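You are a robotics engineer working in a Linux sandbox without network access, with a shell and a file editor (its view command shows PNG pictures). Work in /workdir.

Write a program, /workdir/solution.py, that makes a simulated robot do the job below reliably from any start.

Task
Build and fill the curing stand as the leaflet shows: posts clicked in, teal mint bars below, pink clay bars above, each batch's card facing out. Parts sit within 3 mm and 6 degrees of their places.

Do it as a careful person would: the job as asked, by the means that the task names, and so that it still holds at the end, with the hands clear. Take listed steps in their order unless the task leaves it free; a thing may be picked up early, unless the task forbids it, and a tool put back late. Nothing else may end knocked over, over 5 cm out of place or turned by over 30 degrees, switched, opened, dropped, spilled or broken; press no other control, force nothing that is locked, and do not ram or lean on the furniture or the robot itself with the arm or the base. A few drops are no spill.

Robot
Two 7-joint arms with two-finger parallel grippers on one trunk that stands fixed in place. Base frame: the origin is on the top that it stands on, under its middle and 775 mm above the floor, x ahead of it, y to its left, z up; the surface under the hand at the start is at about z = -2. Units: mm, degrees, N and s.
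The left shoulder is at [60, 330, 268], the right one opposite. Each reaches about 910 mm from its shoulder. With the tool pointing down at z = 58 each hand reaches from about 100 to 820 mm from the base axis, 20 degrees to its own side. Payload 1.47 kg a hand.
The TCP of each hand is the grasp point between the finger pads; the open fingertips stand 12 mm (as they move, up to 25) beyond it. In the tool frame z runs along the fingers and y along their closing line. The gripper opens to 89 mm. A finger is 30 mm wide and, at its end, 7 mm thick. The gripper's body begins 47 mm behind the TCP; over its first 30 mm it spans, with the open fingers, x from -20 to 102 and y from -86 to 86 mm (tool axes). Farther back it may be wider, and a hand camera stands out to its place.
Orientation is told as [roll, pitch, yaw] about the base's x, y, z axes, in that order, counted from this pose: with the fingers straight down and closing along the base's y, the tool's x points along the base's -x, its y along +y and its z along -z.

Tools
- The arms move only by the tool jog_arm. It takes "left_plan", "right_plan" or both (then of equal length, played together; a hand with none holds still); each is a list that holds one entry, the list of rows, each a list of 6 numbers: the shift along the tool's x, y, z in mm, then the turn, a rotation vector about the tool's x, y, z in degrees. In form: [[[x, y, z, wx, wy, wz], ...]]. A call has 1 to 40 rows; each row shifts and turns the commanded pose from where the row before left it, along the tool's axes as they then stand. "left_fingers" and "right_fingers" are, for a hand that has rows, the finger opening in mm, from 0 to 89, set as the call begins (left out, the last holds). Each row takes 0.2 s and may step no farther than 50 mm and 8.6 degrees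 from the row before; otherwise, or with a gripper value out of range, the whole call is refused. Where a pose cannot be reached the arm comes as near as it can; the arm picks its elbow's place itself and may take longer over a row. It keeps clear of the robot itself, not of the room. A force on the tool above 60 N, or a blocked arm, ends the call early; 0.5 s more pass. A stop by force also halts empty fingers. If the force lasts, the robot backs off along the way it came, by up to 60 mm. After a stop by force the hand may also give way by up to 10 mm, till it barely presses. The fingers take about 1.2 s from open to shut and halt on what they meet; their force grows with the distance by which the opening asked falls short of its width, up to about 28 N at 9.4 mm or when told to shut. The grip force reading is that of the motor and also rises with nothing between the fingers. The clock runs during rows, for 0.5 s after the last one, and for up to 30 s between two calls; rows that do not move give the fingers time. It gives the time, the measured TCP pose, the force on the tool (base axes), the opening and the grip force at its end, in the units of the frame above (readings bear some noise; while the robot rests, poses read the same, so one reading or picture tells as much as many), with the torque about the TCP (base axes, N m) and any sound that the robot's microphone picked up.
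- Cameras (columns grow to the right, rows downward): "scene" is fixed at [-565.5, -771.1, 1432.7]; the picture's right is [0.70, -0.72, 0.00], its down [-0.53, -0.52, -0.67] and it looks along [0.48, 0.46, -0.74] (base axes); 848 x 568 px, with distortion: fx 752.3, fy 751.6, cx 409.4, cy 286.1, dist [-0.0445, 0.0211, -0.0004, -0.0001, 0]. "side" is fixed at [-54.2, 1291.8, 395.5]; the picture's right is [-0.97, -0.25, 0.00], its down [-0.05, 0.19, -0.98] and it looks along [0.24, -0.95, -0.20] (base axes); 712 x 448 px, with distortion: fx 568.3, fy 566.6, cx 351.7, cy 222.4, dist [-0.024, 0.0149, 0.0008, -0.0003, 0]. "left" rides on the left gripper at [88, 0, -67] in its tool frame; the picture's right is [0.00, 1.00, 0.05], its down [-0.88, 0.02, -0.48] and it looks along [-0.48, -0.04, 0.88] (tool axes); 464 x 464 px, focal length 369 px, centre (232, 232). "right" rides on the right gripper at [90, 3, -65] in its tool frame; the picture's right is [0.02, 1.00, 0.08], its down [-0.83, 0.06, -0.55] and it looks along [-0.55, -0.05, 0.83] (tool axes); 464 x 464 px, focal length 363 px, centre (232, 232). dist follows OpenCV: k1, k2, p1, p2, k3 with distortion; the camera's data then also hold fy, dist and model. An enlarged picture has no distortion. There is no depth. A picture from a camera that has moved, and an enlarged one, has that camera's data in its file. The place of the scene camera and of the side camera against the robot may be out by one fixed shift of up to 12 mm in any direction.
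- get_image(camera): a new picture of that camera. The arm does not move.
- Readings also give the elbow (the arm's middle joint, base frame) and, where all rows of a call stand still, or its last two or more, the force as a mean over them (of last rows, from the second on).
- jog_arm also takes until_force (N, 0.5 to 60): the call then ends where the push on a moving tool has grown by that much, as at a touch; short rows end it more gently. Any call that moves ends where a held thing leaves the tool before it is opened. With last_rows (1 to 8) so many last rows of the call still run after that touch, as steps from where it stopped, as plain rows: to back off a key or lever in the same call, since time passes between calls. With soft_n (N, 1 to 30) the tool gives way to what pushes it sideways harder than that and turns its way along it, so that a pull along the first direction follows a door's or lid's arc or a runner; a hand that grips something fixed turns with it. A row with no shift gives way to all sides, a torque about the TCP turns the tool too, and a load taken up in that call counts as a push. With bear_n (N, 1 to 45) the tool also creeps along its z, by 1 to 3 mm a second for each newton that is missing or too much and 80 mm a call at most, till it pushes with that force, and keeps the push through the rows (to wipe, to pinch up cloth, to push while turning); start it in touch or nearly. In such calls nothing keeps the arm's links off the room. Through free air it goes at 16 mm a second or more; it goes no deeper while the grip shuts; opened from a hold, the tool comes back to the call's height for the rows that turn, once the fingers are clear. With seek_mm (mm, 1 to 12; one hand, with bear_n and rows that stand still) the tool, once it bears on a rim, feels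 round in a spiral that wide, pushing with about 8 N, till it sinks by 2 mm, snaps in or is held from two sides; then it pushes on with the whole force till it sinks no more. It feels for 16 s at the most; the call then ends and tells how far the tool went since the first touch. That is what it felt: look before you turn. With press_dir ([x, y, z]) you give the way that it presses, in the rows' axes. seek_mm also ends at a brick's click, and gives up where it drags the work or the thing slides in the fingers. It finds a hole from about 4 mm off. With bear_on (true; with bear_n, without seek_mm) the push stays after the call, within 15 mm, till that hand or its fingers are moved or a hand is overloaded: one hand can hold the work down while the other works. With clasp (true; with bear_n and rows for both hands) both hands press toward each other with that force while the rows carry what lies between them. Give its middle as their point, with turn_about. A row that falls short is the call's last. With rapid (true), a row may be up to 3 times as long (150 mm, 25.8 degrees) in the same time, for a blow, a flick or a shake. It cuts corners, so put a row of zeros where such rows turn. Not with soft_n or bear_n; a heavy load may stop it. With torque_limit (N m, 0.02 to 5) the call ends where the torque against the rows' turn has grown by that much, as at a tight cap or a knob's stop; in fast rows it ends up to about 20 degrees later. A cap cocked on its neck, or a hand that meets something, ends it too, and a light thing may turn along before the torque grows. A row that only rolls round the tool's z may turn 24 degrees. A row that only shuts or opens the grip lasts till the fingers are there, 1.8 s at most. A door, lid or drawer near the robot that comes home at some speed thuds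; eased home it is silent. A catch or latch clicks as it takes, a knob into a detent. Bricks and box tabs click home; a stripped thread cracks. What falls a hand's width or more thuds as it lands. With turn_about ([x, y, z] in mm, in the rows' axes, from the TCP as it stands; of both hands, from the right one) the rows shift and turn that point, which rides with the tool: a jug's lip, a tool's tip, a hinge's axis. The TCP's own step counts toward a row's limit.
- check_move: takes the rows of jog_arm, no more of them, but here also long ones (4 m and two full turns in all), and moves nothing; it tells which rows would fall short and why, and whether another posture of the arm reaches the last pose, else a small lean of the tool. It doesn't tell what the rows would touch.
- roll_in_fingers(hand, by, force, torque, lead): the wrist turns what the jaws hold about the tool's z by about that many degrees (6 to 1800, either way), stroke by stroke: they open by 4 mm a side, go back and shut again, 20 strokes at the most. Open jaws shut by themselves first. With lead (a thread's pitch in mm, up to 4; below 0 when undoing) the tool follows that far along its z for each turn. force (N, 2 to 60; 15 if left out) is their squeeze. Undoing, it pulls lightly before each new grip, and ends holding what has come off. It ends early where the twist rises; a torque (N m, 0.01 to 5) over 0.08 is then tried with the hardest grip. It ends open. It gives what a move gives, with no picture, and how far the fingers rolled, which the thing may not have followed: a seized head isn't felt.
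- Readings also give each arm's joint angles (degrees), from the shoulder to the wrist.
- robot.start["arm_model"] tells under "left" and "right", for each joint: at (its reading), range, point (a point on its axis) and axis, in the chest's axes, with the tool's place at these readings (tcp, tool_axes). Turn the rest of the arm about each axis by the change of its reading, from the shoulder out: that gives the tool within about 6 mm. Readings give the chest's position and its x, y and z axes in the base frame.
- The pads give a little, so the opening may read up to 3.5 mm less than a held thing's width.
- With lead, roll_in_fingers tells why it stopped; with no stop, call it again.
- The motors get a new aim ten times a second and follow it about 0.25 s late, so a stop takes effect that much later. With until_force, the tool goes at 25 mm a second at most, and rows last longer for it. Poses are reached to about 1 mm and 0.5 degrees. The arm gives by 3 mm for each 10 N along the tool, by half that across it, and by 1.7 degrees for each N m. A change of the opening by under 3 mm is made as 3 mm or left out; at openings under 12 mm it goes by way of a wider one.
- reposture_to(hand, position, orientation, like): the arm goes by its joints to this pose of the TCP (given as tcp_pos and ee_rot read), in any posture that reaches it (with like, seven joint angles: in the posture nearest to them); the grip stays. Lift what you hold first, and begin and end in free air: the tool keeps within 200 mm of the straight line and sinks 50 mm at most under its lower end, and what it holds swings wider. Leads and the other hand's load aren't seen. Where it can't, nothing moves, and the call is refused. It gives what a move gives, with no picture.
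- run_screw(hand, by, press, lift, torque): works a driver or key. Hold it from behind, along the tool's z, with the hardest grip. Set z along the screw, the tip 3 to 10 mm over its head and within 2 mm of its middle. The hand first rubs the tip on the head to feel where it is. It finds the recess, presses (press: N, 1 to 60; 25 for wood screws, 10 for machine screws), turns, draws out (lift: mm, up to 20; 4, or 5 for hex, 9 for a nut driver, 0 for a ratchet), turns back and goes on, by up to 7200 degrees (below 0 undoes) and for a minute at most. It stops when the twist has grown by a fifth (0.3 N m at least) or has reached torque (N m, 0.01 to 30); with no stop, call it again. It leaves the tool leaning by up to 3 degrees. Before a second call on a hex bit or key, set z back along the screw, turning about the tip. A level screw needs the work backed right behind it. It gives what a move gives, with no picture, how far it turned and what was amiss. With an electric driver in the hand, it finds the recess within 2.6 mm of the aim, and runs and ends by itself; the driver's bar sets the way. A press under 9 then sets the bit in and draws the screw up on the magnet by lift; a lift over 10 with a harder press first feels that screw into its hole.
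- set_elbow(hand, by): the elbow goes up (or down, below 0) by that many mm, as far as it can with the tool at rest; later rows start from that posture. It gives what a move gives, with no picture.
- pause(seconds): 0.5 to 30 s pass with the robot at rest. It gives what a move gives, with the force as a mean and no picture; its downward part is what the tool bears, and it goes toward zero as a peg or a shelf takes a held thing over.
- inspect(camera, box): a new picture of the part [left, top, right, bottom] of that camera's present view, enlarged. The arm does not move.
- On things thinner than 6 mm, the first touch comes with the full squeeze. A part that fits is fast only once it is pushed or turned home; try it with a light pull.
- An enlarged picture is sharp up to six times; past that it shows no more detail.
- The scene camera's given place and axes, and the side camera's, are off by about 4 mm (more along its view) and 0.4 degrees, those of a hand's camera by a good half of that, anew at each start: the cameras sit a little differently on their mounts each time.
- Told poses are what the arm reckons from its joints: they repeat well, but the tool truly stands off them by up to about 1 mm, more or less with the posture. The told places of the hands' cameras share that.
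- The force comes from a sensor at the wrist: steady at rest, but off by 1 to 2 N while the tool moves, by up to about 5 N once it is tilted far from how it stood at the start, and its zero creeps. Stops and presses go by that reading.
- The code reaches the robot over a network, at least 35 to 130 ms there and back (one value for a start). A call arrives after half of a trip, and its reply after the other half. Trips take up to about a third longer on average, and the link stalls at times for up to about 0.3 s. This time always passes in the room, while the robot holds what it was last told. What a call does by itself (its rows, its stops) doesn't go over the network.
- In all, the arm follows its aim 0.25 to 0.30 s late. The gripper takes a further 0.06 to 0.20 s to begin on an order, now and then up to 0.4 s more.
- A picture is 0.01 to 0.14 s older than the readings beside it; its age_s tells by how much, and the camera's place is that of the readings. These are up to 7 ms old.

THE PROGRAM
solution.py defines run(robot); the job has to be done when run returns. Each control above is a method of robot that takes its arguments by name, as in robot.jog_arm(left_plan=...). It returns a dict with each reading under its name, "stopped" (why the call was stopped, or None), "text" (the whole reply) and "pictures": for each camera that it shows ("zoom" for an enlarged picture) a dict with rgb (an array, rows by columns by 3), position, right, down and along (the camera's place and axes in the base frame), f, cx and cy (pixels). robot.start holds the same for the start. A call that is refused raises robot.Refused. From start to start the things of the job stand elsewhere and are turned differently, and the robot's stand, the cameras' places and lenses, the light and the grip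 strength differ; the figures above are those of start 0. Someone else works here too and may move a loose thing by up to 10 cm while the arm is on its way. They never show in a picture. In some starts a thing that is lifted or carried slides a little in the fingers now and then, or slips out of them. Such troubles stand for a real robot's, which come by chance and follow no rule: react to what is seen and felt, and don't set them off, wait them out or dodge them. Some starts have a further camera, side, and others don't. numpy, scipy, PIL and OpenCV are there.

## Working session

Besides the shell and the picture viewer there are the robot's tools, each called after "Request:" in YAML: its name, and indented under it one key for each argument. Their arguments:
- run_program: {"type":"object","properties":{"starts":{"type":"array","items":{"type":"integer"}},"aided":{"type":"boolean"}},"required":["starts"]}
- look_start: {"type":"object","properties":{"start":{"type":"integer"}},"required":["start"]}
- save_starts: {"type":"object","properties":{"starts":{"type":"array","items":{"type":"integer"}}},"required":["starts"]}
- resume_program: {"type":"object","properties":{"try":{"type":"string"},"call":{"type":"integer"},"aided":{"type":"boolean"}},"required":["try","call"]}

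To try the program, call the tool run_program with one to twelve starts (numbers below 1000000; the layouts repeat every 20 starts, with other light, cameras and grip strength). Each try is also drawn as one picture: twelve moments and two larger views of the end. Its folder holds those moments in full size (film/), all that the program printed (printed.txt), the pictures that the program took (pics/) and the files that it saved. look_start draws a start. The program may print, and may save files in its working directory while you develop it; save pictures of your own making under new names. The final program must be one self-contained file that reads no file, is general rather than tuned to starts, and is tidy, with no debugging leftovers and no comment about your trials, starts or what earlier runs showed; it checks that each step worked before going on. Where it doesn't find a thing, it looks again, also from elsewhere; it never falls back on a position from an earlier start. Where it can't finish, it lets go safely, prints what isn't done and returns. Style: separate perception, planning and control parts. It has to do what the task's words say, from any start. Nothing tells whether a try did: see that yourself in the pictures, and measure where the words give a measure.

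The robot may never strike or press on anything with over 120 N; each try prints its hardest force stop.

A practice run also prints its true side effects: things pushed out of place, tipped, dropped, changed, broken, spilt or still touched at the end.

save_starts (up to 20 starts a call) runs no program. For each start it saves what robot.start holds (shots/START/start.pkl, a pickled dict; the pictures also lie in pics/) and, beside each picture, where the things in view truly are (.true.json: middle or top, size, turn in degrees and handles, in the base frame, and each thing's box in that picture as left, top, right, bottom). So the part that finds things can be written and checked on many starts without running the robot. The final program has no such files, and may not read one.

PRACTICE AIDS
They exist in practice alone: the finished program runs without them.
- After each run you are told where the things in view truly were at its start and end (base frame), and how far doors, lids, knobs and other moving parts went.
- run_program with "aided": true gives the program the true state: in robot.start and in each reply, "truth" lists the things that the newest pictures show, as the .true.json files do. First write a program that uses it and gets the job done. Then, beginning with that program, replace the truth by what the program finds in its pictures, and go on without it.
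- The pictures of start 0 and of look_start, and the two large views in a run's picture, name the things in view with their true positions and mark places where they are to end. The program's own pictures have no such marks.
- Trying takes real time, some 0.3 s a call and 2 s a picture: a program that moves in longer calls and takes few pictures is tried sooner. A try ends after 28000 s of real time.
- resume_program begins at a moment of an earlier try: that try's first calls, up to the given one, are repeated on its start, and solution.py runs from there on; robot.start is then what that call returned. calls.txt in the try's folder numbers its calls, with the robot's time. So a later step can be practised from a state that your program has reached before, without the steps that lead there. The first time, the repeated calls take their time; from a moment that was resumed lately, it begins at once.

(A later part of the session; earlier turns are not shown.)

```bash
cd /workdir && cat src/70_job.py src/64_fitting.py
```

```text
# ======================================================================================
# Control: the job
# ======================================================================================

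STEPS = ("mint bar", "mint card", "post", "upper shelf", "clay bar", "clay card")
CHECKED_STEPS = ("post", "clay card")
ARM_ERROR = np.array([0.8, 0.8, 0.1, 0.02, 0.02, 0.15])


class Transfer:
    """Takes one thing with one arm and sets it down."""

    def __init__(self, pilot, picking):
        self.pilot, self.scene, self.planner = pilot, pilot.scene, pilot.planner
        self.arm = pilot.rig.arm(picking.hand)
        self.picking, self.thing, self.width = picking, picking.thing, picking.width
        self.held = inverse(picking.reach.tool) @ self.thing.lifted
        self.opening = min(self.width + 2 * handling(self.thing).taking, FULL_OPENING)

    def carry_out(self, needed):
        """If the thing does not go into a seat, it is set on a free spot, or back where it was."""
        arm, thing = self.arm, self.thing
        try:
            self.take(needed)
            former = Seat(thing.name, thing.pose, depth=self.picking.seats[0].depth)
            placing = None
            with suppress(arm.rig.robot.Refused):
                placing = first(map(self.put, itertools.chain([self.picking.seats], self.planner.free_seats(thing), [[former]])))
            self.leave(placing.goal if placing else self.put_down_here())
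        except Slip:
            self.scene.last_seen[thing.name], self.scene.last_held[thing.name] = origin(arm.pose), arm.pose @ self.held
            arm.slide(raised(arm.aim, 40), stride=10)
            raise Trouble(f"the {thing.name} slipped out of the fingers") from None

    def take(self, needed):
        """Grips the thing and lifts it. Its edges must have the needed support in the pictures."""
        arm, thing = self.arm, self.thing
        self.pilot.park(self.pilot.rig.other(arm))
        views = self.side_views()
        self.pilot.hover(arm, self.picking.reach, self.opening)
        tool, rating = self.approach(views, needed)
        if not self.is_between_fingers(tool, rating - 0.12):
            arm.slide(backed_off(tool, HOVER), stride=15)
            tool, _ = self.approach([], max(needed, rating - 0.15))
        if not arm.is_at(tool, 3.5) or not self.grip():
            arm.set_fingers(self.opening)
            arm.slide(backed_off(tool, HOVER), stride=15)
            arm.shunned.append(self.picking.reach.posture)
            self.scene.lose(thing)
            raise Trouble(f"the fingers did not get hold of the {thing.name}")
        self.scene.take(thing)
        self.hold(inverse(nudge(step_between(tool, arm.pose) * [1, 0, 1, 0, 1, 0])) @ self.held)
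        arm.back_off(HOVER, gently=20)

    def side_views(self):
        """A card is looked at from the side as well, since the hand that grips it sees it edge on."""
        thing, facing = self.thing, heading(self.thing.pose[:3, 1])
        angles = [(facing + turned, 35) for turned in (0, 180, 40, -40, 140, -140)]
        looking = isinstance(thing.shape, Card) and self.pilot.face(self.arm, thing.middle, 270, angles)
        return [self.arm.view()] if looking else []

    def approach(self, views, needed):
        """Looks at the thing and its neighbours and lowers the open fingers. Gives the grip and the edges' support."""
        thing, scene, views = self.thing, self.scene, views + [self.arm.view()]
        for other in [other for other in scene.things if np.linalg.norm(other.position - thing.position) < 110]:
            if other not in scene.seated:
                scene.confirm(other, views, needed if other is thing else 0.35)
        if thing not in scene.things:
            raise Trouble(f"the {thing.name} is not where it was")
        tool = thing.lifted @ inverse(self.held)
        if not np.isfinite(self.planner.tightness([tool], self.opening, scene.obstacles(thing), 0.0)[0]):
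            raise Trouble(f"there is no room for that grip on the {thing.name}")
        self.arm.slide(tool, stride=5, until_force=6)
        return tool, support(thing, views, scene.screens(thing))

    def is_between_fingers(self, tool, needed):
        return self.arm.is_at(tool, 3.5) and staying(self.thing, [self.arm.view()], self.scene.screens(self.thing)) > needed

    def grip(self):
        self.arm.set_fingers(0)
        return max(self.width - 5, 0.6) < self.arm.opening < self.width + 3

    def hold(self, held):
        self.held = held
        self.arm.load, self.arm.least_opening = self.thing.at(held).boxes, max(self.width - 6, 0.6)

    def check_hold(self, view):
        """Sees how the thing sits in the fingers, and tells whether that is about as before."""
        pads = view.tool @ shift(z=fingertip_depth(self.width) - 10)
        held = inverse(view.tool) @ fit_in_hand(self.thing.at(view.tool @ self.held), view, self.scene.screens(), pads).pose
        change = step_between(self.held, held)
        self.hold(held)
        return abs(change).max() < 6

    def put(self, seats):
        """Brings the thing into one of the seats and gives the placing, or None if it does not go in."""
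        arm, thing = self.arm, self.thing
        for _ in range(4):
            placing = self.planner.placing(arm.hand, thing, self.held, self.width, seats)
            if placing is None:
                break
            seat, goal = placing.seat, placing.goal
            elsewhere = [other for other in seats if np.linalg.norm(origin(other.pose) - origin(seat.pose)) > 1]
            if not self.carry(placing.reach):
                seats = elsewhere or seats
                continue
            view = arm.view()
            if self.check_hold(view):
                if seat.rack:
                    screens = self.scene.screens(seat.rack) + thing.at(view.tool @ self.held).screens
                    seen = fit(seat.rack, [view], ARM_ERROR, shift(*origin(goal)), (2.5, 1.5), screens)
                    goal = seen.pose @ inverse(seat.rack.pose) @ goal
                seating = SEATING[type(thing.shape)] if seat.depth else set_down
                if seating(arm, thing, self.held, goal @ inverse(self.held), seat.depth):
                    return placing
                seats = seats if seat.depth else elsewhere
            arm.back_off(HOVER - height_over(arm, placing.reach.tool), gently=20)
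        return None

    def carry(self, reach):
        """Brings the thing over its place and tells whether that worked."""
        over = backed_off(reach.tool, LOOK)
        with suppress(Trouble):
            self.pilot.travel(self.arm, reach.posture)
            self.arm.slide(over, stride=14, rest=1)
        return self.arm.is_at(over, 4.0)

    def put_down_here(self):
        """Lowers the thing onto whatever is under it and gives its pose there."""
        arm = self.arm
        arm.slide(raised(arm.aim, self.scene.floor - origin(arm.pose)[2]), stride=5, until_force=4)
        return arm.pose @ self.held

    def leave(self, pose):
        arm, thing = self.arm, self.thing
        arm.load, thing.pose = [], pose
        arm.set_fingers(self.width + 2 * handling(thing).leaving)
        self.scene.things.append(thing)
        arm.back_off(HOVER, gently=28)
        # A post in its socket is checked by touch, when it is pressed home.
        if not any(isinstance(thing.shape, Post) and seat.misfit(thing) < 1 for seat in seats_for(thing.name, self.scene)):
            self.scene.confirm(thing, [arm.view()])


def draw(pilot, stroke, needed):
    """Sets the fingertips on or around a thing and draws it over the table, if its edges have the needed support."""
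    arm, scene, thing, tool = pilot.rig.arm(stroke.hand), pilot.scene, stroke.thing, stroke.reach.tool
    pilot.hover(arm, stroke.reach, stroke.opening)
    scene.confirm(thing, [arm.view()], needed)
    if thing not in scene.things or np.linalg.norm(thing.position - origin(stroke.start)) > 2 * StrokePlanner.PLAY:
        raise Trouble(f"the {thing.name} is not where it was")
    if arm.touch(tool):
        end = raised(stroke.end, height_over(arm, tool))
        beyond = shift(*StrokePlanner.PLAY * unit(origin(stroke.end) - origin(tool))) @ end
        arm.jog([arm.STILL] * 3 + arm.rows_through([beyond, beyond, end], 8, 3), bear_n=5, until_force=18)
        thing.pose = shift(*(origin(arm.pose) - origin(end))[:2]) @ stroke.goal
    arm.back_off(HOVER, gently=14)
    scene.last_held[thing.name] = thing.pose
    scene.confirm(thing, [arm.view()], 0.6)


class Job:
    """Works through the leaflet's steps."""
    MOST_TROUBLES = 12

    def __init__(self, robot):
        self.rig = Rig(robot)
        self.pilot = Pilot(self.rig)
        self.lookout = Lookout(self.pilot)
        self.scene, self.busy_hand = None, HANDS[1]

    def left_to_do(self):
        seated = [thing.name for thing in self.scene.seated] if self.scene else []
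        return {name: PARTS[name][2] - seated.count(name) for name in STEPS if seated.count(name) < PARTS[name][2]}

    def work(self):
        self.scene = self.lookout.get_to_know()
        troubles, fewest = 0, np.inf
        while self.left_to_do() and troubles < self.MOST_TROUBLES:
            try:
                self.step(troubles)
            except (Trouble, self.rig.robot.Refused) as trouble:
                print(f"Looking again: {trouble}.")
                troubles += 0.5
            left = sum(self.left_to_do().values())
            troubles, fewest = (0, left) if left < fewest else (troubles + 0.5, fewest)

    def step(self, troubles):
        """Moves one thing. After troubles, the choices vary and a poorer sight of a thing will do."""
        scene, name = self.scene, next(iter(self.left_to_do()))
        self.lookout.find_missing(None if self.open_work(name)[0] else name)
        self.tick_off(name)
        loose, seats = self.open_work(name)
        if name == next(iter(self.left_to_do()), None):
            if not loose:
                raise Trouble(f"a {name} is nowhere to be seen")
            move = self.pilot.planner.next_move(loose, seats, self.busy_hand, whim=max(troubles - 1, 0))
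            if not move:
                scene.lose(loose[0])
                raise Trouble(f"there is no way to take the {name}")
            self.busy_hand, self.rig.clicked = move.hand, False
            needed = max(0.6 - 0.08 * troubles, 0.3)
            if isinstance(move, Stroke):
                draw(self.pilot, move, needed)
            else:
                Transfer(self.pilot, move).carry_out(needed)
            self.tick_off(name)
        if name in CHECKED_STEPS and name not in self.left_to_do():
            self.lookout.look_around(scene.base.position)

    def open_work(self, name):
        """The loose parts of that name, and their empty seats."""
        scene = self.scene
        seats = [seat for seat in seats_for(name, scene)
                 if not any(thing.name == name and seat.misfit(thing) < 3 for thing in scene.seated)]
        return [thing for thing in scene.named(name) if thing not in scene.seated], seats

    def tick_off(self, name):
        """Notes the parts that are seen in their seats; a post must also have clicked, and a card stand upright."""
        for thing, seat in itertools.product(*self.open_work(name)):
            for _ in range(3 if isinstance(thing.shape, Card) else 0):
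                askew = seat.misfit(thing) >= 1 or angle_between(thing.pose[:3, 2], EZ) > 3.5
                if thing in self.scene.things and seat.misfit(thing) < 3.5 and askew:
                    self.straighten(thing, seat)
            if thing in self.scene.things and seat.misfit(thing) < 1:
                if isinstance(thing.shape, Post):
                    self.press_home(thing)
                self.scene.seated.append(thing)

    def touch(self, thing, point, yaws):
        """Sets shut fingertips on a point of a thing. Gives the arm and the pose in which it should have touched."""
        plan = self.pilot.planner.pressing(thing, point, yaws, self.busy_hand)
        if plan is None:
            raise Trouble(f"there is no way to press on the {thing.name}")
        self.busy_hand, reach = plan
        arm = self.rig.arm(self.busy_hand)
        self.pilot.hover(arm, reach, 0)
        arm.touch(reach.tool)
        return arm, reach.tool

    def press_home(self, post):
        """Presses on the post's pin until it clicks or goes no deeper."""
        rig = self.rig
        if not rig.clicked:
            yaws = heading(-rig.arm(self.busy_hand).pose[:3, 0]) + np.array(sorted(range(-150, 181, 30), key=abs))
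            arm, tool = self.touch(post, apply(post.pose, Post.PIN_LENGTH * post.shape.scale * EZ), yaws)
            press(arm, 47, lambda: rig.clicked or height_over(arm, tool) < -8)
            height = height_over(arm, tool)
            arm.slide(raised(tool, LOOK))
            if not rig.clicked and not -8 < height < 3:
                self.scene.lose(post)
                raise Trouble("the post did not click in")
        rig.clicked = False

    def straighten(self, card, seat):
        """Draws the upper edge of a card that leans in its slot over its foot."""
        across, top = seat.pose[:3, 1], apply(card.pose, Card.HEIGHT * card.shape.scale * EZ)
        arm, _ = self.touch(card, top - 9 * across, heading(across) + np.array([0, 180]))
        way = across * np.clip((card.position - top) @ across, -5.5, 5.5)
        arm.jog(arm.rows_through([raised(arm.aim, -1), shift(*way - EZ) @ arm.aim, shift(*way + 3 * EZ) @ arm.aim], 1))
        arm.back_off(HOVER, gently=7)
        card.pose = seat.pose
        self.scene.confirm(card, [arm.view()])


def run(robot):
    job = Job(robot)
    try:
        job.work()
    except (Trouble, robot.Refused) as trouble:
        print(f"Stopping: {trouble}.")
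    for arm in job.rig.arms if job.pilot.planner else []:
        with suppress(Trouble):
            job.pilot.park(arm)
    left = ", ".join(f"{count} x {name}" for name, count in job.left_to_do().items())
    print(f"Not done: {left}." if left else "The stand is built and filled.")
# ======================================================================================
# Control: putting a held part into its seat
# ======================================================================================

def height_over(arm, tool):
    return origin(arm.pose)[2] - origin(tool)[2]


def touch_down(arm, tool, depth, foot, within):
    """Lowers the held part until it meets something, and tells how far that is above its seat."""
    above = raised(tool, depth + 6)
    if not arm.slide(above, stride=5, until_force=5)["stopped"]:
        arm.trim(above, foot, within)
        arm.slide(raised(arm.aim, -depth - 11), stride=1.5, until_force=4)
    return height_over(arm, tool)


def press(arm, force, done):
    """Presses straight down, harder and harder, until done or at that force, and lets up again."""
    start = arm.aim
    for _ in range(16):
        if done() or arm.force[2] > force:
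            break
        astray = np.clip(origin(arm.pose) - origin(start) - 0.3 * arm.force, -3, 3)
        arm.slide(shift(-astray[0], -astray[1], -3) @ arm.aim, stride=2.5)
    arm.slide(raised(start, height_over(arm, start)), stride=6)


def set_down(arm, thing, held, tool, depth):
    """Lowers a part into its place. Where it catches on the way in, it is pressed lightly."""
    if 2 < touch_down(arm, tool, depth, [origin(held)], 0.7) < depth - 1.5:
        press(arm, 8, lambda: height_over(arm, tool) < 1.5)
    return abs(height_over(arm, tool)) < 3.5


def seat_post(arm, post, held, tool, depth):
    """Sticks the post into its socket, where it may still have to be pressed home."""
    foot = apply(held, [-Post.LENGTH * post.shape.scale * EZ])
    if depth - 5 < touch_down(arm, tool, depth, foot, 0.8) < depth + 5:
        arm.jog([arm.STILL] * 3, bear_n=8, seek_mm=4, press_dir=(-arm.pose[2, :3]).tolist())
    return height_over(arm, tool) < depth - 6


def dip(arm, above, depth, across):
    """Lowers the held part from above a rim to a depth below it. If it meets the rim, it feels across for the opening."""
    bottom, lowest = raised(arm.aim, -above - depth), depth
    steps = list(np.diff([0.0, -0.8, -1.5, 0.8, 1.5, 2.2, -2.2, -2.9, 2.9, 0.0]))
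    while steps:
        touched = arm.slide(raised(arm.aim, bottom[2, 3] - arm.aim[2, 3]), stride=1, until_force=3)["stopped"]
        height = height_over(arm, bottom)
        if not touched or height < 1.5:
            return True
        if height > lowest - 0.7:
            arm.slide(shift(*steps.pop(0) * across) @ arm.aim)
        lowest = min(lowest, height)
    return False


def edge_up(arm, way, most):
    """Shifts along a way in small steps, by so much at most, until the held part just meets something."""
    before = arm.force
    for _ in range(round(most / 0.6)):
        arm.slide(shift(*0.6 * way) @ arm.aim)
        if (before - arm.force) @ way > 1.5:
            arm.slide(shift(*-0.7 * way) @ arm.aim)
            break


def seat_card(arm, card, held, tool, depth):
    """Feels for the holder's top, dips one corner into the slot, slides it to the slot's end, and swings the rest in.

    Meanwhile the card leans forward, which keeps the rear finger off the bars.
    """
    goal, tilt = tool @ held, 9
    end = min((1, -1), key=lambda side: slant(goal @ turn(y=-tilt * side) @ inverse(held)))
    corner = shift(x=-end * Card.WIDTH / 2 * card.shape.scale[0])

    def swung(pose, **angles):
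        return pose @ held @ corner @ turn(**angles) @ inverse(held @ corner)

    def over(height, back):
        return swung(goal @ shift(4 * end, back, depth + height) @ turn(x=3.5) @ inverse(held), y=-tilt * end)

    arm.slide(over(20, -3), stride=8, swing=3, until_force=4)
    if not arm.slide(over(-6, -3), stride=1.5, until_force=3)["stopped"]:
        return False
    rim = height_over(arm, over(0, -3))
    arm.jog(arm.rows_through([over(rim + 2, -3), over(rim + 2, 0)], 2), until_force=8)
    if not dip(arm, 2, 5, goal[:3, 1]):
        return False
    edge_up(arm, -end * goal[:3, 0], 9)
    arm.slide(swung(arm.aim, y=tilt * end), stride=1.5, swing=1.5)
    arm.slide(raised(arm.aim, -depth), stride=1.5, until_force=5)
    press(arm, 5, lambda: height_over(arm, tool) < rim + 1.5)
    arm.slide(swung(arm.aim, x=-3.5), swing=1)
    return height_over(arm, tool) < rim + 3.5


SEATING = {Bar: set_down, Post: seat_post, Shelf: set_down, Card: seat_card}
```

```bash
cd /workdir && cat src/60_arm.py src/62_pilot.py; cat dev/lib.py dev/tail_log.py dev/x_slips.py
```

```text
# ======================================================================================
# Control: arms and cameras
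# ======================================================================================

class Trouble(Exception):
    """A step did not work out; the job looks again and goes on."""


class Slip(Exception):
    """A held thing has left the fingers."""


class Rig:
    """The robot and its latest readings."""

    def __init__(self, robot):
        self.robot = robot
        self.readings, self.clicked = dict(robot.start), False
        self.arms = [Arm(self, hand) for hand in HANDS]

    def call(self, control, **arguments):
        reply = getattr(self.robot, control)(**arguments)
        self.readings.update(reply)
        self.clicked |= any(line.startswith("heard") and ("snap" in line or "click" in line)
                            for line in reply["text"].splitlines())
        return reply

    def arm(self, hand):
        return self.arms[HANDS.index(hand)]

    def other(self, arm):
        return self.arms[1 - self.arms.index(arm)]

    def balls(self, looking=None):
        """Balls that cover the robot, but for the hand that looks."""
        bodies = [arm.chain.body(arm.joints)[:len(ARM_BALLS) if arm is looking else None] for arm in self.arms]
        return np.concatenate(bodies + [MAST_BALLS])


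class Arm:
    """One arm with its gripper and camera."""
    STILL = [0.0] * 6

    def __init__(self, rig, hand):
        self.rig, self.hand = rig, hand
        start = rig.robot.start
        self.chain = Chain(start["arm_model"][hand], np.array(start["chest position"]))
        picture = rig.robot.get_image(camera=hand)["pictures"][hand]
        self.mount = Mount(inverse(self.pose) @ camera_pose(picture))
        self.focal, self.centre = picture["f"], np.array([picture["cx"], picture["cy"]])
        self.picture_size = np.array(picture["rgb"].shape[1::-1])
        self.aim, self.load, self.least_opening = self.pose, [], 0.0
        self.shunned, self.visited = [], []

    def reading(self, name):
        return np.array(self.rig.readings[f"{self.hand}_{name}"], float)

    @property
    def pose(self):
        pose = shift(*self.reading("tcp_pos"))
        pose[:3, :3] = Rotation.from_euler("xyz", self.reading("ee_rot"), degrees=True).as_matrix()
        return pose @ TOOL_DOWN

    @property
    def joints(self):
        return self.reading("joint angles")

    @property
    def opening(self):
        return float(self.reading("width"))

    @property
    def force(self):
        return self.reading("force")

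    @property
    def shape(self):
        return gripper_shape(self.opening) + self.load

    def call(self, control, **arguments):
        """Gives the robot an order for this arm, and notices if its load is gone afterwards."""
        reply = self.rig.call(control, **arguments)
        if self.load and ("left the tool" in (reply["stopped"] or "") or self.opening < self.least_opening):
            self.aim, self.load = self.pose, []
            raise Slip
        return reply

    def jog(self, rows, opening=None, **options):
        """Plays the rows, in several calls if need be, and returns the last reply."""
        if opening is not None:
            options[f"{self.hand}_fingers"] = float(np.clip(opening, 0, FULL_OPENING))
        for first in range(0, len(rows), 40):
            options[f"{self.hand}_plan"] = [np.array(rows[first:first + 40], float).tolist()]
            reply = self.call("jog_arm", **options)
            if reply["stopped"]:
                break
        start = self.aim
        for row in rows:
            self.aim = self.aim @ nudge(row)
        if reply["stopped"]:
            way = origin(self.aim) - origin(start)
            self.aim = blend(start, self.aim, (origin(self.pose) - origin(start)) @ way / (way @ way + 1e-6))
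        give = 1.5 if reply["stopped"] else 6.0 + np.linalg.norm(self.force)
        if "bear_n" in options or "soft_n" in options or not self.is_at(self.aim, give):
            self.aim = self.pose
        return reply

    def is_at(self, pose, within):
        return abs(step_between(pose, self.pose)).max() < within

    def rows_through(self, poses, stride=25.0, swing=7.0):
        """Rows from the commanded pose through the given ones, none longer than stride and swing."""
        rows = []
        for start, end in zip([self.aim] + poses, poses):
            step = step_between(start, end)
            count = 1 + int(max(np.linalg.norm(step[:3]) / stride, np.linalg.norm(step[3:]) / swing))
            marks = [blend(start, end, share) for share in np.linspace(0, 1, count + 1)]
            rows += [step_between(a, b) for a, b in zip(marks, marks[1:])]
        return rows

    def slide(self, pose, opening=None, stride=25.0, swing=7.0, rest=0, **options):
        """Moves straight to a pose and stands still for some rows."""
        return self.jog(self.rows_through([pose], stride, swing) + [self.STILL] * rest, opening, **options)

    def touch(self, pose):
        """Comes down to a pose and tells whether the fingertips met something there."""
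        self.slide(raised(pose, 25), stride=12, rest=1)
        return bool(self.slide(raised(pose, -10), stride=1.5, until_force=3)["stopped"])

    def back_off(self, distance, gently):
        """Rises away from a grip, slowly over the first part of the way."""
        rows = self.rows_through([backed_off(self.aim, gently)], 7)
        return self.jog(rows + self.rows_through([backed_off(self.aim, distance - gently)]) + [self.STILL])

    def trim(self, pose, points, within):
        """Shifts sideways until the points that ride on the tool are where the pose puts them."""
        for _ in range(6):
            error = (apply(self.pose, points) - apply(pose, points)).mean(0) * [1, 1, 0]
            if np.linalg.norm(error) < within:
                break
            aim = shift(*-0.5 * error) @ self.aim
            self.jog(self.rows_through([raised(aim, 1.5), aim]))

    def set_fingers(self, opening):
        return self.jog([self.STILL] * 2, opening)

    def reposture(self, joints):
        """Goes to a posture by the joints. Returns the reply, or None if the robot declines."""
        pose = self.chain.tool(joints)[0]
        angles = Rotation.from_matrix((pose @ TOOL_DOWN)[:3, :3]).as_euler("xyz", degrees=True)
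        try:
            reply = self.call("reposture_to", hand=self.hand, position=origin(pose).tolist(),
                              orientation=angles.tolist(), like=joints.tolist())
        except self.rig.robot.Refused:
            return None
        self.aim = pose if not reply["stopped"] and self.is_at(pose, 6.0) else self.pose
        return reply

    def follow(self, poses):
        """Leads the tool through the poses if the robot says that it can, and tells whether it arrived."""
        rows = self.rows_through(list(poses))[:40]
        if "fall short" not in self.rig.robot.check_move(**{f"{self.hand}_plan": [np.array(rows).tolist()]})["text"]:
            self.jog(rows)
        return self.is_at(poses[-1], 4.0)

    def picture(self, points=None):
        """A picture from the hand, enlarged around the given points if there are any."""
        if points is None:
            return self.rig.robot.get_image(camera=self.hand)["pictures"][self.hand]
        local = apply(inverse(self.pose @ self.mount.pose), points)
        pixels = local[:, :2] / np.maximum(local[:, 2:], 10) * self.focal + self.centre
        low, high = np.clip([pixels.min(0), pixels.max(0)], 0, self.picture_size)
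        half = np.clip((high - low).max() / 2, self.picture_size.min() / 11, self.picture_size.min() / 2)
        middle = np.clip((low + high) / 2, half, self.picture_size - half)
        box = [int(edge) for edge in np.r_[middle - half, middle + half]]
        return self.rig.robot.inspect(camera=self.hand, box=box)["pictures"]["zoom"]

    def view(self, points=None):
        return View(self.picture(points), self.rig.balls(self), self.mount, self.opening)

    def fingertip_views(self):
        """Enlarged pictures of each fingertip at two openings, each with the fingers that it shows."""
        pairs = []
        for opening in (30.0, FULL_OPENING):
            self.set_fingers(opening)
            for side in (1, -1):
                tip = [0, side * (opening / 2 + 3), fingertip_depth(opening) - 8]
                view = View(self.picture(apply(self.pose, tip + 20 * BALL_POINTS)), [], self.mount)
                pairs.append((view, Thing("fingers", Fingertips(self.opening), "", view.tool)))
        return pairs


class Pilot:
    """Moves one arm at a time through free space, with the other one parked."""

    def __init__(self, rig):
        self.rig = rig
        self.scene = self.planner = None

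    def adopt(self, scene):
        arms = self.rig.arms
        self.scene = scene
        self.planner = Planner(scene, {arm.hand: arm.chain for arm in arms}, {arm.hand: arm.shunned for arm in arms})

    def space(self, arm):
        other = self.rig.other(arm)
        obstacles = self.scene.obstacles() if self.scene else UNSEEN_ROOM
        return Space(arm.chain, obstacles, other.chain.body(other.joints), arm.load, arm.shunned)

    def travel(self, arm, posture):
        """Takes the arm to a posture. One that it cannot get to is shunned from then on."""
        for _ in range(2):
            there = abs(posture - arm.joints).max() < 1
            route = [] if there else self.space(arm).route(arm.joints, posture, arm.shape, arm.visited[-8:])
            halt = posture if route is None else next((joints for joints in route if not self.swing(arm, joints)), None)
            if halt is None:
                arm.visited += route
                return
            arm.shunned.append(halt)
        raise Trouble(f"the {arm.hand} arm found no free way")

    def swing(self, arm, joints, halvings=2):
        """Turns all joints evenly and tells whether that worked. A way that bows far or is declined is gone in parts."""
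        tools = arm.chain.tool(even_turn(arm.joints, joints))
        path = tools[:, :3, 3]
        chord = np.linspace(path[0], path[-1], len(path))
        if np.linalg.norm(path - chord, axis=1).max() < 170 and path[:, 2].min() > chord[:, 2].min() - 35:
            reply = arm.reposture(joints)
            if reply is not None:
                return not reply["stopped"]
            if not halvings:
                return arm.follow(tools[1:])
            halvings -= 1
        return all(self.swing(arm, part, halvings) for part in ((arm.joints + joints) / 2, joints))

    def park(self, arm):
        self.travel(arm, self.planner.parked[arm.hand])

    def hover(self, arm, reach, opening):
        self.park(self.rig.other(arm))
        self.travel(arm, reach.posture)
        arm.set_fingers(opening)

    def face(self, arm, target, distance, angles):
        """Turns the hand's camera on a target from one of several directions, each a heading and a slant."""
        space, sight, options = self.space(arm), unit([0, -0.15, 1]), []
        along = arm.mount.pose[:3, :3] @ sight
        for yaw, lean in angles:
            pose = tool_pose([0, 0, 0], yaw, heading([along[2], -along[0]]) - lean)
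            pose = shift(*target - apply(pose @ arm.mount.pose, distance * sight)) @ pose
            if space.obstacles.gaps(pose, arm.shape)[0] > 15:
                posture, cost = space.posture([pose], arm.joints)
                options += [(cost + abs(lean - angles[0][1]) / 10, posture)] if cost < 6 else []
        for _, posture in sorted(options, key=lambda option: option[0])[:3]:
            with suppress(Trouble):
                self.travel(arm, posture)
                arm.set_fingers(FULL_OPENING)
                return True
        return False


UNSEEN_ROOM = Obstacles([Box.spanning(np.eye(4), (-1500, -1500, -40), (1500, 1500, 180))])
FROM_ABOVE = list(itertools.product(range(0, 360, 45), (0, 22)))


class Lookout:
    """Takes the pictures from which the scene is known."""
    SURVEY_SPOTS = np.array([(170, -270, 0), (170, 20, 0), (380, 200, 0), (480, 40, 0), (450, -250, 0)], float)

    def __init__(self, pilot):
        self.pilot, self.rig = pilot, pilot.rig
        self.sides = dict(zip(self.rig.arms, (-1, 1)))
        self.not_found = {}

    def get_to_know(self):
        base, views = self.measure_base()
        scene = Scene(base)
        scene.survey(views)
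        self.pilot.adopt(scene)
        return scene

    def measure_base(self):
        """Finds and measures the base and corrects the cameras on it. Gives the base and views of the whole table."""
        base, views, fingertips = self.find_base()
        self.pilot.adopt(Scene(base))
        wide, close = views + self.survey_views(), []
        for turned in (0, 35, -35):
            for arm in self.rig.arms:
                self.study_base(arm, turned, wide, close)
            measured = calibrate(calibrate(base, wide, fingertips, (10, 6, 3)), wide + close, fingertips, (3, 1.5, 1))
            if all(support(measured, [view for view in close if view.mount is arm.mount]) > 0.6 for arm in self.rig.arms):
                return measured, wide
            for arm in self.rig.arms:
                arm.mount.correction = np.eye(4)
        raise Trouble("the base could not be measured")

    def find_base(self):
        views, fingertips = [], []
        for ahead, aside, yaw in ((400, 130, 25), (330, 300, 0), (480, 200, 45)):
            for arm, side in self.sides.items():
                if self.pilot.face(arm, np.array([ahead, -side * aside, 0]), 600, [(side * yaw, 16)]):
                    views.append(arm.view())
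            fingertips = fingertips or [pair for arm in self.rig.arms for pair in arm.fingertip_views()]
            base = find_base(views)
            if base:
                return calibrate(base, views, fingertips, (10, 6, 3, 1.5)), views, fingertips
        raise Trouble("the base is not in sight")

    def study_base(self, arm, turned, wide, close):
        """Adds views of the whole base and of both of its ends from several sides."""
        ground = self.pilot.scene.ground
        self.pilot.park(self.rig.other(arm))
        for around, lean in ((20, 25), (90, 30), (160, 0), (90, -20)):
            yaw = heading(ground[:3, 1]) + self.sides[arm] * around + turned
            if self.pilot.face(arm, apply(ground, 20 * EZ), 410, [(yaw + extra, lean) for extra in (0, 20, -20)]):
                wide.append(arm.view())
                close += [arm.view(apply(ground, [end, 0, 20]) + 60 * BALL_POINTS) for end in (-150, 150)]

    def survey_views(self, scatter=0.0):
        views = []
        for arm, side in self.sides.items():
            self.pilot.park(self.rig.other(arm))
            for spot in self.SURVEY_SPOTS * [side, 1, 1]:
                target = apply(self.pilot.scene.ground, spot + CHANCE.uniform(-scatter, scatter, 3) * [1, 1, 0])
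                if self.pilot.face(arm, target, 520, FROM_ABOVE):
< truncated lines 326-343 >
...(point), point)

    def find_missing(self, needed):
        """Looks for what is newly missing or needed now: where it was last seen, and then all over the table."""
        scene = self.pilot.scene

        def sought():
            return [name for name, count in scene.missing().items() if name == needed or count > self.not_found.get(name, 0)]

        for name in sought():
            if name in scene.last_seen and name in sought():
                self.look_around(scene.last_seen[name])
        if sought():
            self.update(self.survey_views(scatter=70), None)
        self.not_found = scene.missing()

    def update(self, views, around):
        scene = self.pilot.scene
        for thing in list(scene.things):
            if around is None or np.linalg.norm((thing.position - around)[:2]) < 200:
                scene.confirm(thing, views)
        for tumbled in (False, True) if views else ():
            scene.find_missing(views, around, tumbled)


import glob,pickle,sys,os,time
_skip=os.environ.get('SKIP','')
for _f in sorted(glob.glob('/workdir/src/*.py')):
    exec(compile(open(_f).read(),_f,'exec'))
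np.set_printoptions(precision=2,suppress=True,linewidth=170)
def load_data(path):
    D=pickle.load(open(path,'rb')); mounts={}; V=[]
    for tag,hand,d in D['views']:
        v=View.__new__(View); v.__dict__.update(d); v.mount=mounts.setdefault(hand,Mount(d['mount'])) if hand else Mount(); v.tag=tag; v.hand=hand; V.append(v)
    D['views']=V; D['mounts']=mounts; D['start']=int(path.split('start')[1].split('/')[0]); return D
def data_paths():
    d={}
    for p in sorted(glob.glob('/workdir/runs/*/data.pkl')): d[int(p.split('start')[1].split('/')[0])]=p
    return dict(sorted(d.items()))
def sheet(ims,cols,name='v/a.png',sc=1.0):
    h,w=ims[0].shape[:2]; ims=[cv2.resize(i if i.ndim==3 else np.dstack([i]*3),(int(w*sc),int(h*sc)),interpolation=cv2.INTER_AREA if sc<1 else cv2.INTER_CUBIC) for i in ims]
    while len(ims)%cols: ims.append(ims[0]*0)
    cv2.imwrite('/workdir/'+name,np.vstack([np.hstack(ims[i:i+cols]) for i in range(0,len(ims),cols)])[:,:,::-1])
def load_cal(s):
    D=load_data(data_paths()[s]); pose,scale,corr=pickle.load(open('/workdir/dev/cal.pkl','rb'))[s]
    for h in corr: D['mounts'][h].correction=corr[h]
    D['base']=Thing('base',Base(scale),'wood',pose); return D
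def overlay(v,things,sc=1.0,boxes=()):
    im=cv2.resize(v.rgb,None,fx=sc,fy=sc,interpolation=cv2.INTER_CUBIC)
    for t in things:
        m=Matches(v,t,1.5)
        for q,a in zip((m.pixels+.5)*sc-.5,m.agreement()): cv2.circle(im,tuple((q*8).round().astype(int)),8,(255,255,0) if a>.5 else (255,0,255),-1,cv2.LINE_AA,3)
    for b in boxes:
        c=(v.project(b.corners())+.5)*sc-.5
        if abs(c).max()>5000: continue
        for i in range(8):
            for k in (1,2,4):
                if not i&k: cv2.line(im,tuple((c[i]*8).astype(int)),tuple((c[i|k]*8).astype(int)),(0,160,255),1,cv2.LINE_AA,3)
    return im
import types as _types
_m=_types.ModuleType('sol'); _m.__dict__.update(globals()); sys.modules['sol']=_m
def load(p): return pickle.load(open(p if p.startswith('/') else glob.glob('/workdir/runs/'+p)[0],'rb'))
_st=pickle.load(open('/workdir/shots/0/start.pkl','rb')); CHAINS={h:Chain(_st['arm_model'][h],np.array(_st['chest position'])) for h in HANDS}
def upgrade(S,V=None):
    if not hasattr(S,'surroundings'):
        S.last_held={}; lo,hi=S.extent; S.table=Box.spanning(S.ground,(lo[0]+2.7,lo[1],-40),(hi[0]-2.7,hi[1],0)); (left,_),(right,back)=S.extent
        S.surroundings=[S.wall]+[Box.spanning(S.ground,(e+np.sign(e)*g,-900,-100),(3*e,back,t)) for e in (left,right) for g,t in ((42,-22),(270,160))]
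        for n,b in zip(('mint card','clay card'),[b for b in S.clutter if b.size[0]>3*b.size[1] and b.size[2]<20]):
            S.last_held[n]=b.pose
            S.clutter.remove(b); S.fixtures+=[w.moved(b.pose@shift(z=-3*S.scale[2])) for w in WaitingCard(S.scale).block_walls]
        for n in S.missing():
            if 'card' in n: S.last_held.setdefault(n,S.base.pose)
    if not hasattr(S,'cups'): S.cups=[b for b in S.clutter if b.size[2]<30]; S.clutter=[b for b in S.clutter if b.size[2]>=30]
    if not isinstance(S.last_seen,dict): S.last_seen={n:S.last_seen for n in S.missing() if S.last_seen is not None}
    S.surroundings=[Box(b.pose,b.size-[14,0,.5]) if abs(b.size[2]-78)<.1 else b for b in S.surroundings]
    return S


import pickle, time, traceback, types, zlib, base64, sys as _sys
np.set_printoptions(precision=1, suppress=True, linewidth=200)
_run = run
_S = {'n': 0, 'truth': [], 'calls': 0, 'log': [], 't': 0}
_m = types.ModuleType('sol'); _m.__dict__.update(globals()); _sys.modules['sol'] = _m
for _c in list(globals().values()):
    if isinstance(_c, type) and _c.__module__ == __name__: _c.__module__ = 'sol'
View.__getstate__ = lambda v: {k: x for k, x in v.__dict__.items() if k not in ('clear', 'smooth', 'colours')}
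RESUME = None
def _overlay(v, things, screens=()):
    im = v.rgb.copy()
    for t in things:
        m = Matches(v, t, 1.5, screens)
        for q, a in zip(m.pixels, m.agreement()): cv2.circle(im, tuple((q*8).round().astype(int)), 8, (255,255,0) if a > .5 else (255,0,255), -1, cv2.LINE_AA, 3)
    return im
def upgrade(S,V=None):
    if not hasattr(S,'surroundings'):
        S.last_held={}; lo,hi=S.extent; S.table=Box.spanning(S.ground,(lo[0]+2.7,lo[1],-40),(hi[0]-2.7,hi[1],0)); (left,_),(right,back)=S.extent
        S.surroundings=[S.wall]+[Box.spanning(S.ground,(e+np.sign(e)*g,-900,-100),(3*e,back,t)) for e in (left,right) for g,t in ((42,-22),(270,160))]
        for n,b in zip(('mint card','clay card'),[b for b in S.clutter if b.size[0]>3*b.size[1] and b.size[2]<20]):
            S.last_held[n]=b.pose
            S.clutter.remove(b); S.fixtures+=[w.moved(b.pose@shift(z=-3*S.scale[2])) for w in WaitingCard(S.scale).block_walls]
        for n in S.missing():
            if 'card' in n: S.last_held.setdefault(n,S.base.pose)
    if not hasattr(S,'cups'): S.cups=[b for b in S.clutter if b.size[2]<30]; S.clutter=[b for b in S.clutter if b.size[2]>=30]
    if not isinstance(S.last_seen,dict): S.last_seen={n:S.last_seen for n in S.missing() if S.last_seen is not None}
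    S.surroundings=[Box(b.pose,b.size-[14,0,.5]) if abs(b.size[2]-78)<.1 else b for b in S.surroundings]
    return S

def run(robot):
    g = globals(); t0 = time.time()
    state = pickle.loads(zlib.decompress(base64.b64decode(RESUME))) if RESUME else None
    if state:
        for k, v in state['start'].items(): robot.start.setdefault(k, v)
        _S['calls'] = state['call']
    for n in ('get_image', 'inspect', 'jog_arm', 'reposture_to', 'pause', 'check_move', 'set_elbow'):
        def w(f, n=n):
            def h(**k):
                try: r = f(**k)
                except robot.Refused as e:
                    _S['log'].append((_S['calls'], n, k, str(e)))
                    print('   REFUSED', n, _S['calls'], str(e)[:200]); raise
                _S['calls'] += 1
                _S['log'].append((_S['calls'], n, k, {a: b for a, b in r.items() if a != 'pictures'}))
                if 'truth' in r and n in ('get_image', 'inspect'): _S['truth'] = r['truth']
                if 'time' in r: _S['t'] = r['time']
                hd = [l for l in r['text'].split('\n') if l.startswith('heard')]
                if hd or (r.get('stopped') and 'as much as was asked' not in r['stopped']): print('   !!', n, _S['calls'], '' if 'as much as' in str(r.get('stopped')) else r.get('stopped'), hd)
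                if 'seek_mm' in k: print('   seek', [l for l in r['text'].split('\n') if not l.startswith(('left', 'right', 'time', 'chest'))])
                return r
            return h
        setattr(robot, n, w(getattr(robot, n)))
    bf = g['best_fit']; fih = g['fit_in_hand']
    def fit_in_hand(thing, view, screens, pads):
        f = fih(thing, view, screens, pads)
        return report(support(f, [view], screens), f, thing, [view], screens, None, pads)[1]
    g['fit_in_hand'] = fit_in_hand
    def best_fit(thing, views, screens, *a):
        return report(*bf(thing, views, screens, *a), thing, views, screens, *a)
    def report(r, f, thing, views, screens, *a):
        who = _sys._getframe(2).f_code.co_name
        if who in ('confirm', 'check_hold'):
            who2 = _sys._getframe(3).f_code.co_name; e = ''
            tt = [x for x in _S['truth'] if thing.name.replace(' bar', ' soap') in x['name'] and 'centre' in x]
            if tt and len(views) == 1 and thing.name != 'post':
                c = apply(f.pose, np.array({'upper shelf': [0,-8,10.5], 'post': [0,0,-40.5]}.get(f.name, [0,0,21*('card' in f.name)]))*f.shape.scale)
                x = min(tt, key=lambda x: np.linalg.norm(c-x['centre'])); e = 'err %s tilt %s' % (c-x['centre'], x['tilt'])
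            _S['n'] += 1
            print('   fit%d' % _S['n'], who2, thing.name, len(views), '%.2f' % r, step_between(thing.pose, f.pose), e)
            if len(views) == 1 and who2 != 'update':
                cv2.imwrite('f%03d.jpg' % _S['n'], _overlay(views[0], [f], screens)[:, :, ::-1])
                pickle.dump((views, thing, screens, a), open('f%03d.pkl' % _S['n'], 'wb'))
        return r, f
    g['best_fit'] = best_fit
    sty = g['staying']
    def staying(thing, views, screens):
        r = sty(thing, views, screens); f = _sys._getframe(1)
        if f.f_code.co_name == 'is_between_fingers': print('   close', thing.name, '%.2f' % r, 'needed %.2f' % f.f_locals['needed'], 'LOW' * int(r <= f.f_locals['needed']))
        return r
    g['staying'] = staying
    prs = g['press']
    def press(arm, force, done):
        n = len(_S['log']); prs(arm, force, done)
        F = np.array([r[arm.hand + '_force'] for _, _, _, r in _S['log'][n:]])
        print('   press', len(F), 'Fz %.0f side %.0f' % (F[:, 2].max(), np.linalg.norm(F[:, :2], axis=1).max()), done())
    g['press'] = press
    ft = g['fit']
    def fit(thing, views, spread, *a, **k):
        f = ft(thing, views, spread, *a, **k)
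        if spread is ARM_ERROR: print('   rack', step_between(thing.pose, f.pose), '%.2f' % support(f, views, a[-1]))
        return f
    g['fit'] = fit
    def wrapm(cls, n, before=None, after=None):
        f = getattr(cls, n)
        def h(self, *a, **k):
            if before: before(self, *a, **k)
            r = f(self, *a, **k)
            if after: after(self, r, *a, **k)
            return r
        setattr(cls, n, h)
    wrapm(Transfer, 'take', lambda s, *a, **k: print('TAKE', s.thing.name, s.arm.hand, s.thing.position.round(), 'w%.0f slant %.0f cost %.1f' % (s.width, slant(s.picking.reach.tool), s.picking.cost), 'call', _S['calls'], 't', _S['t'], 'real %.0f' % (time.time()-t0)))
    drw = g['draw']
    def draw(pilot, st, needed):
        t = st.thing; print('DRAW', t.name, st.hand, t.middle, '>', t.at(st.goal).middle, 'turn %.0f slant %.0f' % (wrap(heading(st.goal[:3,0])-heading(t.pose[:3,0])), slant(st.reach.tool)), 'call', _S['calls'], 't', _S['t']); drw(pilot, st, needed)
    g['draw'] = draw
    def snap(job, *a, **k):
        pickle.dump(dict(scene=job.scene, busy=job.busy_hand, call=_S['calls'], mounts=[a.mount.correction for a in job.rig.arms], joints=[a.joints for a in job.rig.arms],
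                         start={k: v for k, v in robot.start.items() if k in ('arm_model', 'chest position')}), open('state%04d.pkl' % _S['calls'], 'wb'))
    wrapm(Job, 'step', snap)
    def sl(s, r, pose, *a, **k):
        if 'until_force' in k and r['stopped']: print('   touch', _sys._getframe(2).f_code.co_name, 'rest', (origin(s.pose)-origin(pose)), 'F', s.force, 'w', s.opening)
        elif not s.is_at(pose, 2.5) and 'bear_n' not in k and _sys._getframe(2).f_code.co_name != 'press': print('   OFF', _sys._getframe(2).f_code.co_name, _S['calls'], step_between(pose, s.pose), s.joints, s.force)
    wrapm(Arm, 'slide', None, sl)
    def rt(s, r, start, goal, shape, *a):
        if r is None or len(r) > 3:
            _S['n'] += 1; print('   ROUTE r%03d' % _S['n'], r and len(r), start, goal); pickle.dump((s, start, goal, shape), open('r%03d.pkl' % _S['n'], 'wb'))
    wrapm(Space, 'route', None, rt)
    wrapm(Trouble, '__init__', lambda s, *a: print('   TROUBLE', _S['calls'], *a))
    for k, f in list(SEATING.items()):
        def h(arm, thing, held, tool, depth, *a, f=f):
            r = f(arm, thing, held, tool, depth, *a); print('   seat', r, step_between(tool, arm.pose), 'F', arm.force); return r
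        SEATING[k] = h
    def fb(s, views, around=None, tumbled=False):
        if not tumbled and _S.get('sv'):
            _S['n'] += 1; print('  saved s%03d' % _S['n']); pickle.dump((s, views, around), open('s%03d.pkl' % _S['n'], 'wb'))
        elif not tumbled: pickle.dump((s, views, around), open('survey.pkl', 'wb'))
        _S['sv'] = 1
    wrapm(Scene, 'find_missing', fb, lambda s, r, views, around=None, tumbled=False: print('  searched', len(views), around, tumbled, 'missing', s.missing()))
    wrapm(Lookout, 'get_to_know', None, lambda s, sc: print('SCENE', sc.scale.round(3).tolist(), sc.base.position, [step_between(np.eye(4), a.mount.correction) for a in s.rig.arms], len(sc.clutter), 'real %.0f' % (time.time()-t0)))
    if state:
        def known(s):
            for arm, c in zip(s.rig.arms, state['mounts']): arm.mount.correction = c
            _S['sv'] = 1; s.pilot.adopt(upgrade(state['scene'])); return state['scene']
        Lookout.get_to_know = known
    try: g.get('experiment', _run)(robot)
    except Exception: traceback.print_exc(file=_sys.stdout)
    if _S['truth']:
        tt = {}
        for _, n, _, r in _S['log'][-40:]:
            for x in (r.get('truth') or [] if not isinstance(r, str) else []): tt[x['name']] = x
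        for x in robot.get_image(camera='scene').get('truth') or []: tt[x['name']] = x
        print('TILTS', [(k, x['tilt']) for k, x in tt.items()])
    pickle.dump(_S['log'], open('log.pkl', 'wb'))
    print('END t', _S['t'], 'real %.0f' % (time.time()-t0), 'cpu %.0f' % time.process_time())
    print(' ' * 3000)
def experiment(robot):
    rng = np.random.default_rng(int(abs(robot.start['left_tcp_pos'][0]) * 10 + abs(robot.start['pictures']['scene']['position'][0]) * 100))
    bo = Arm.back_off; count = {}
    def back_off(arm, distance, gently):
        f = _sys._getframe(1)
        if f.f_code.co_name == 'take' and arm.load:
            T = f.f_locals['self']; kind = T.thing.name.split()[-1]
            if count.get(T.thing.name, 0) < 1 and rng.random() < dict(card=0.5, post=0.3, bar=0.12, shelf=0.4)[kind]:
                count[T.thing.name] = 1; h = rng.uniform(20, 95); print('X DROP', T.thing.name, 'h %.0f' % h, _S['calls'])
                bo(arm, h, 15)
                load, arm.load = arm.load, []
                arm.slide(raised(arm.aim, 10), opening=T.width + 8, stride=4); arm.slide(raised(arm.aim, 60)); arm.set_fingers(0)
                raise Slip
        return bo(arm, distance, gently)
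    Arm.back_off = back_off
    _run(robot)
```

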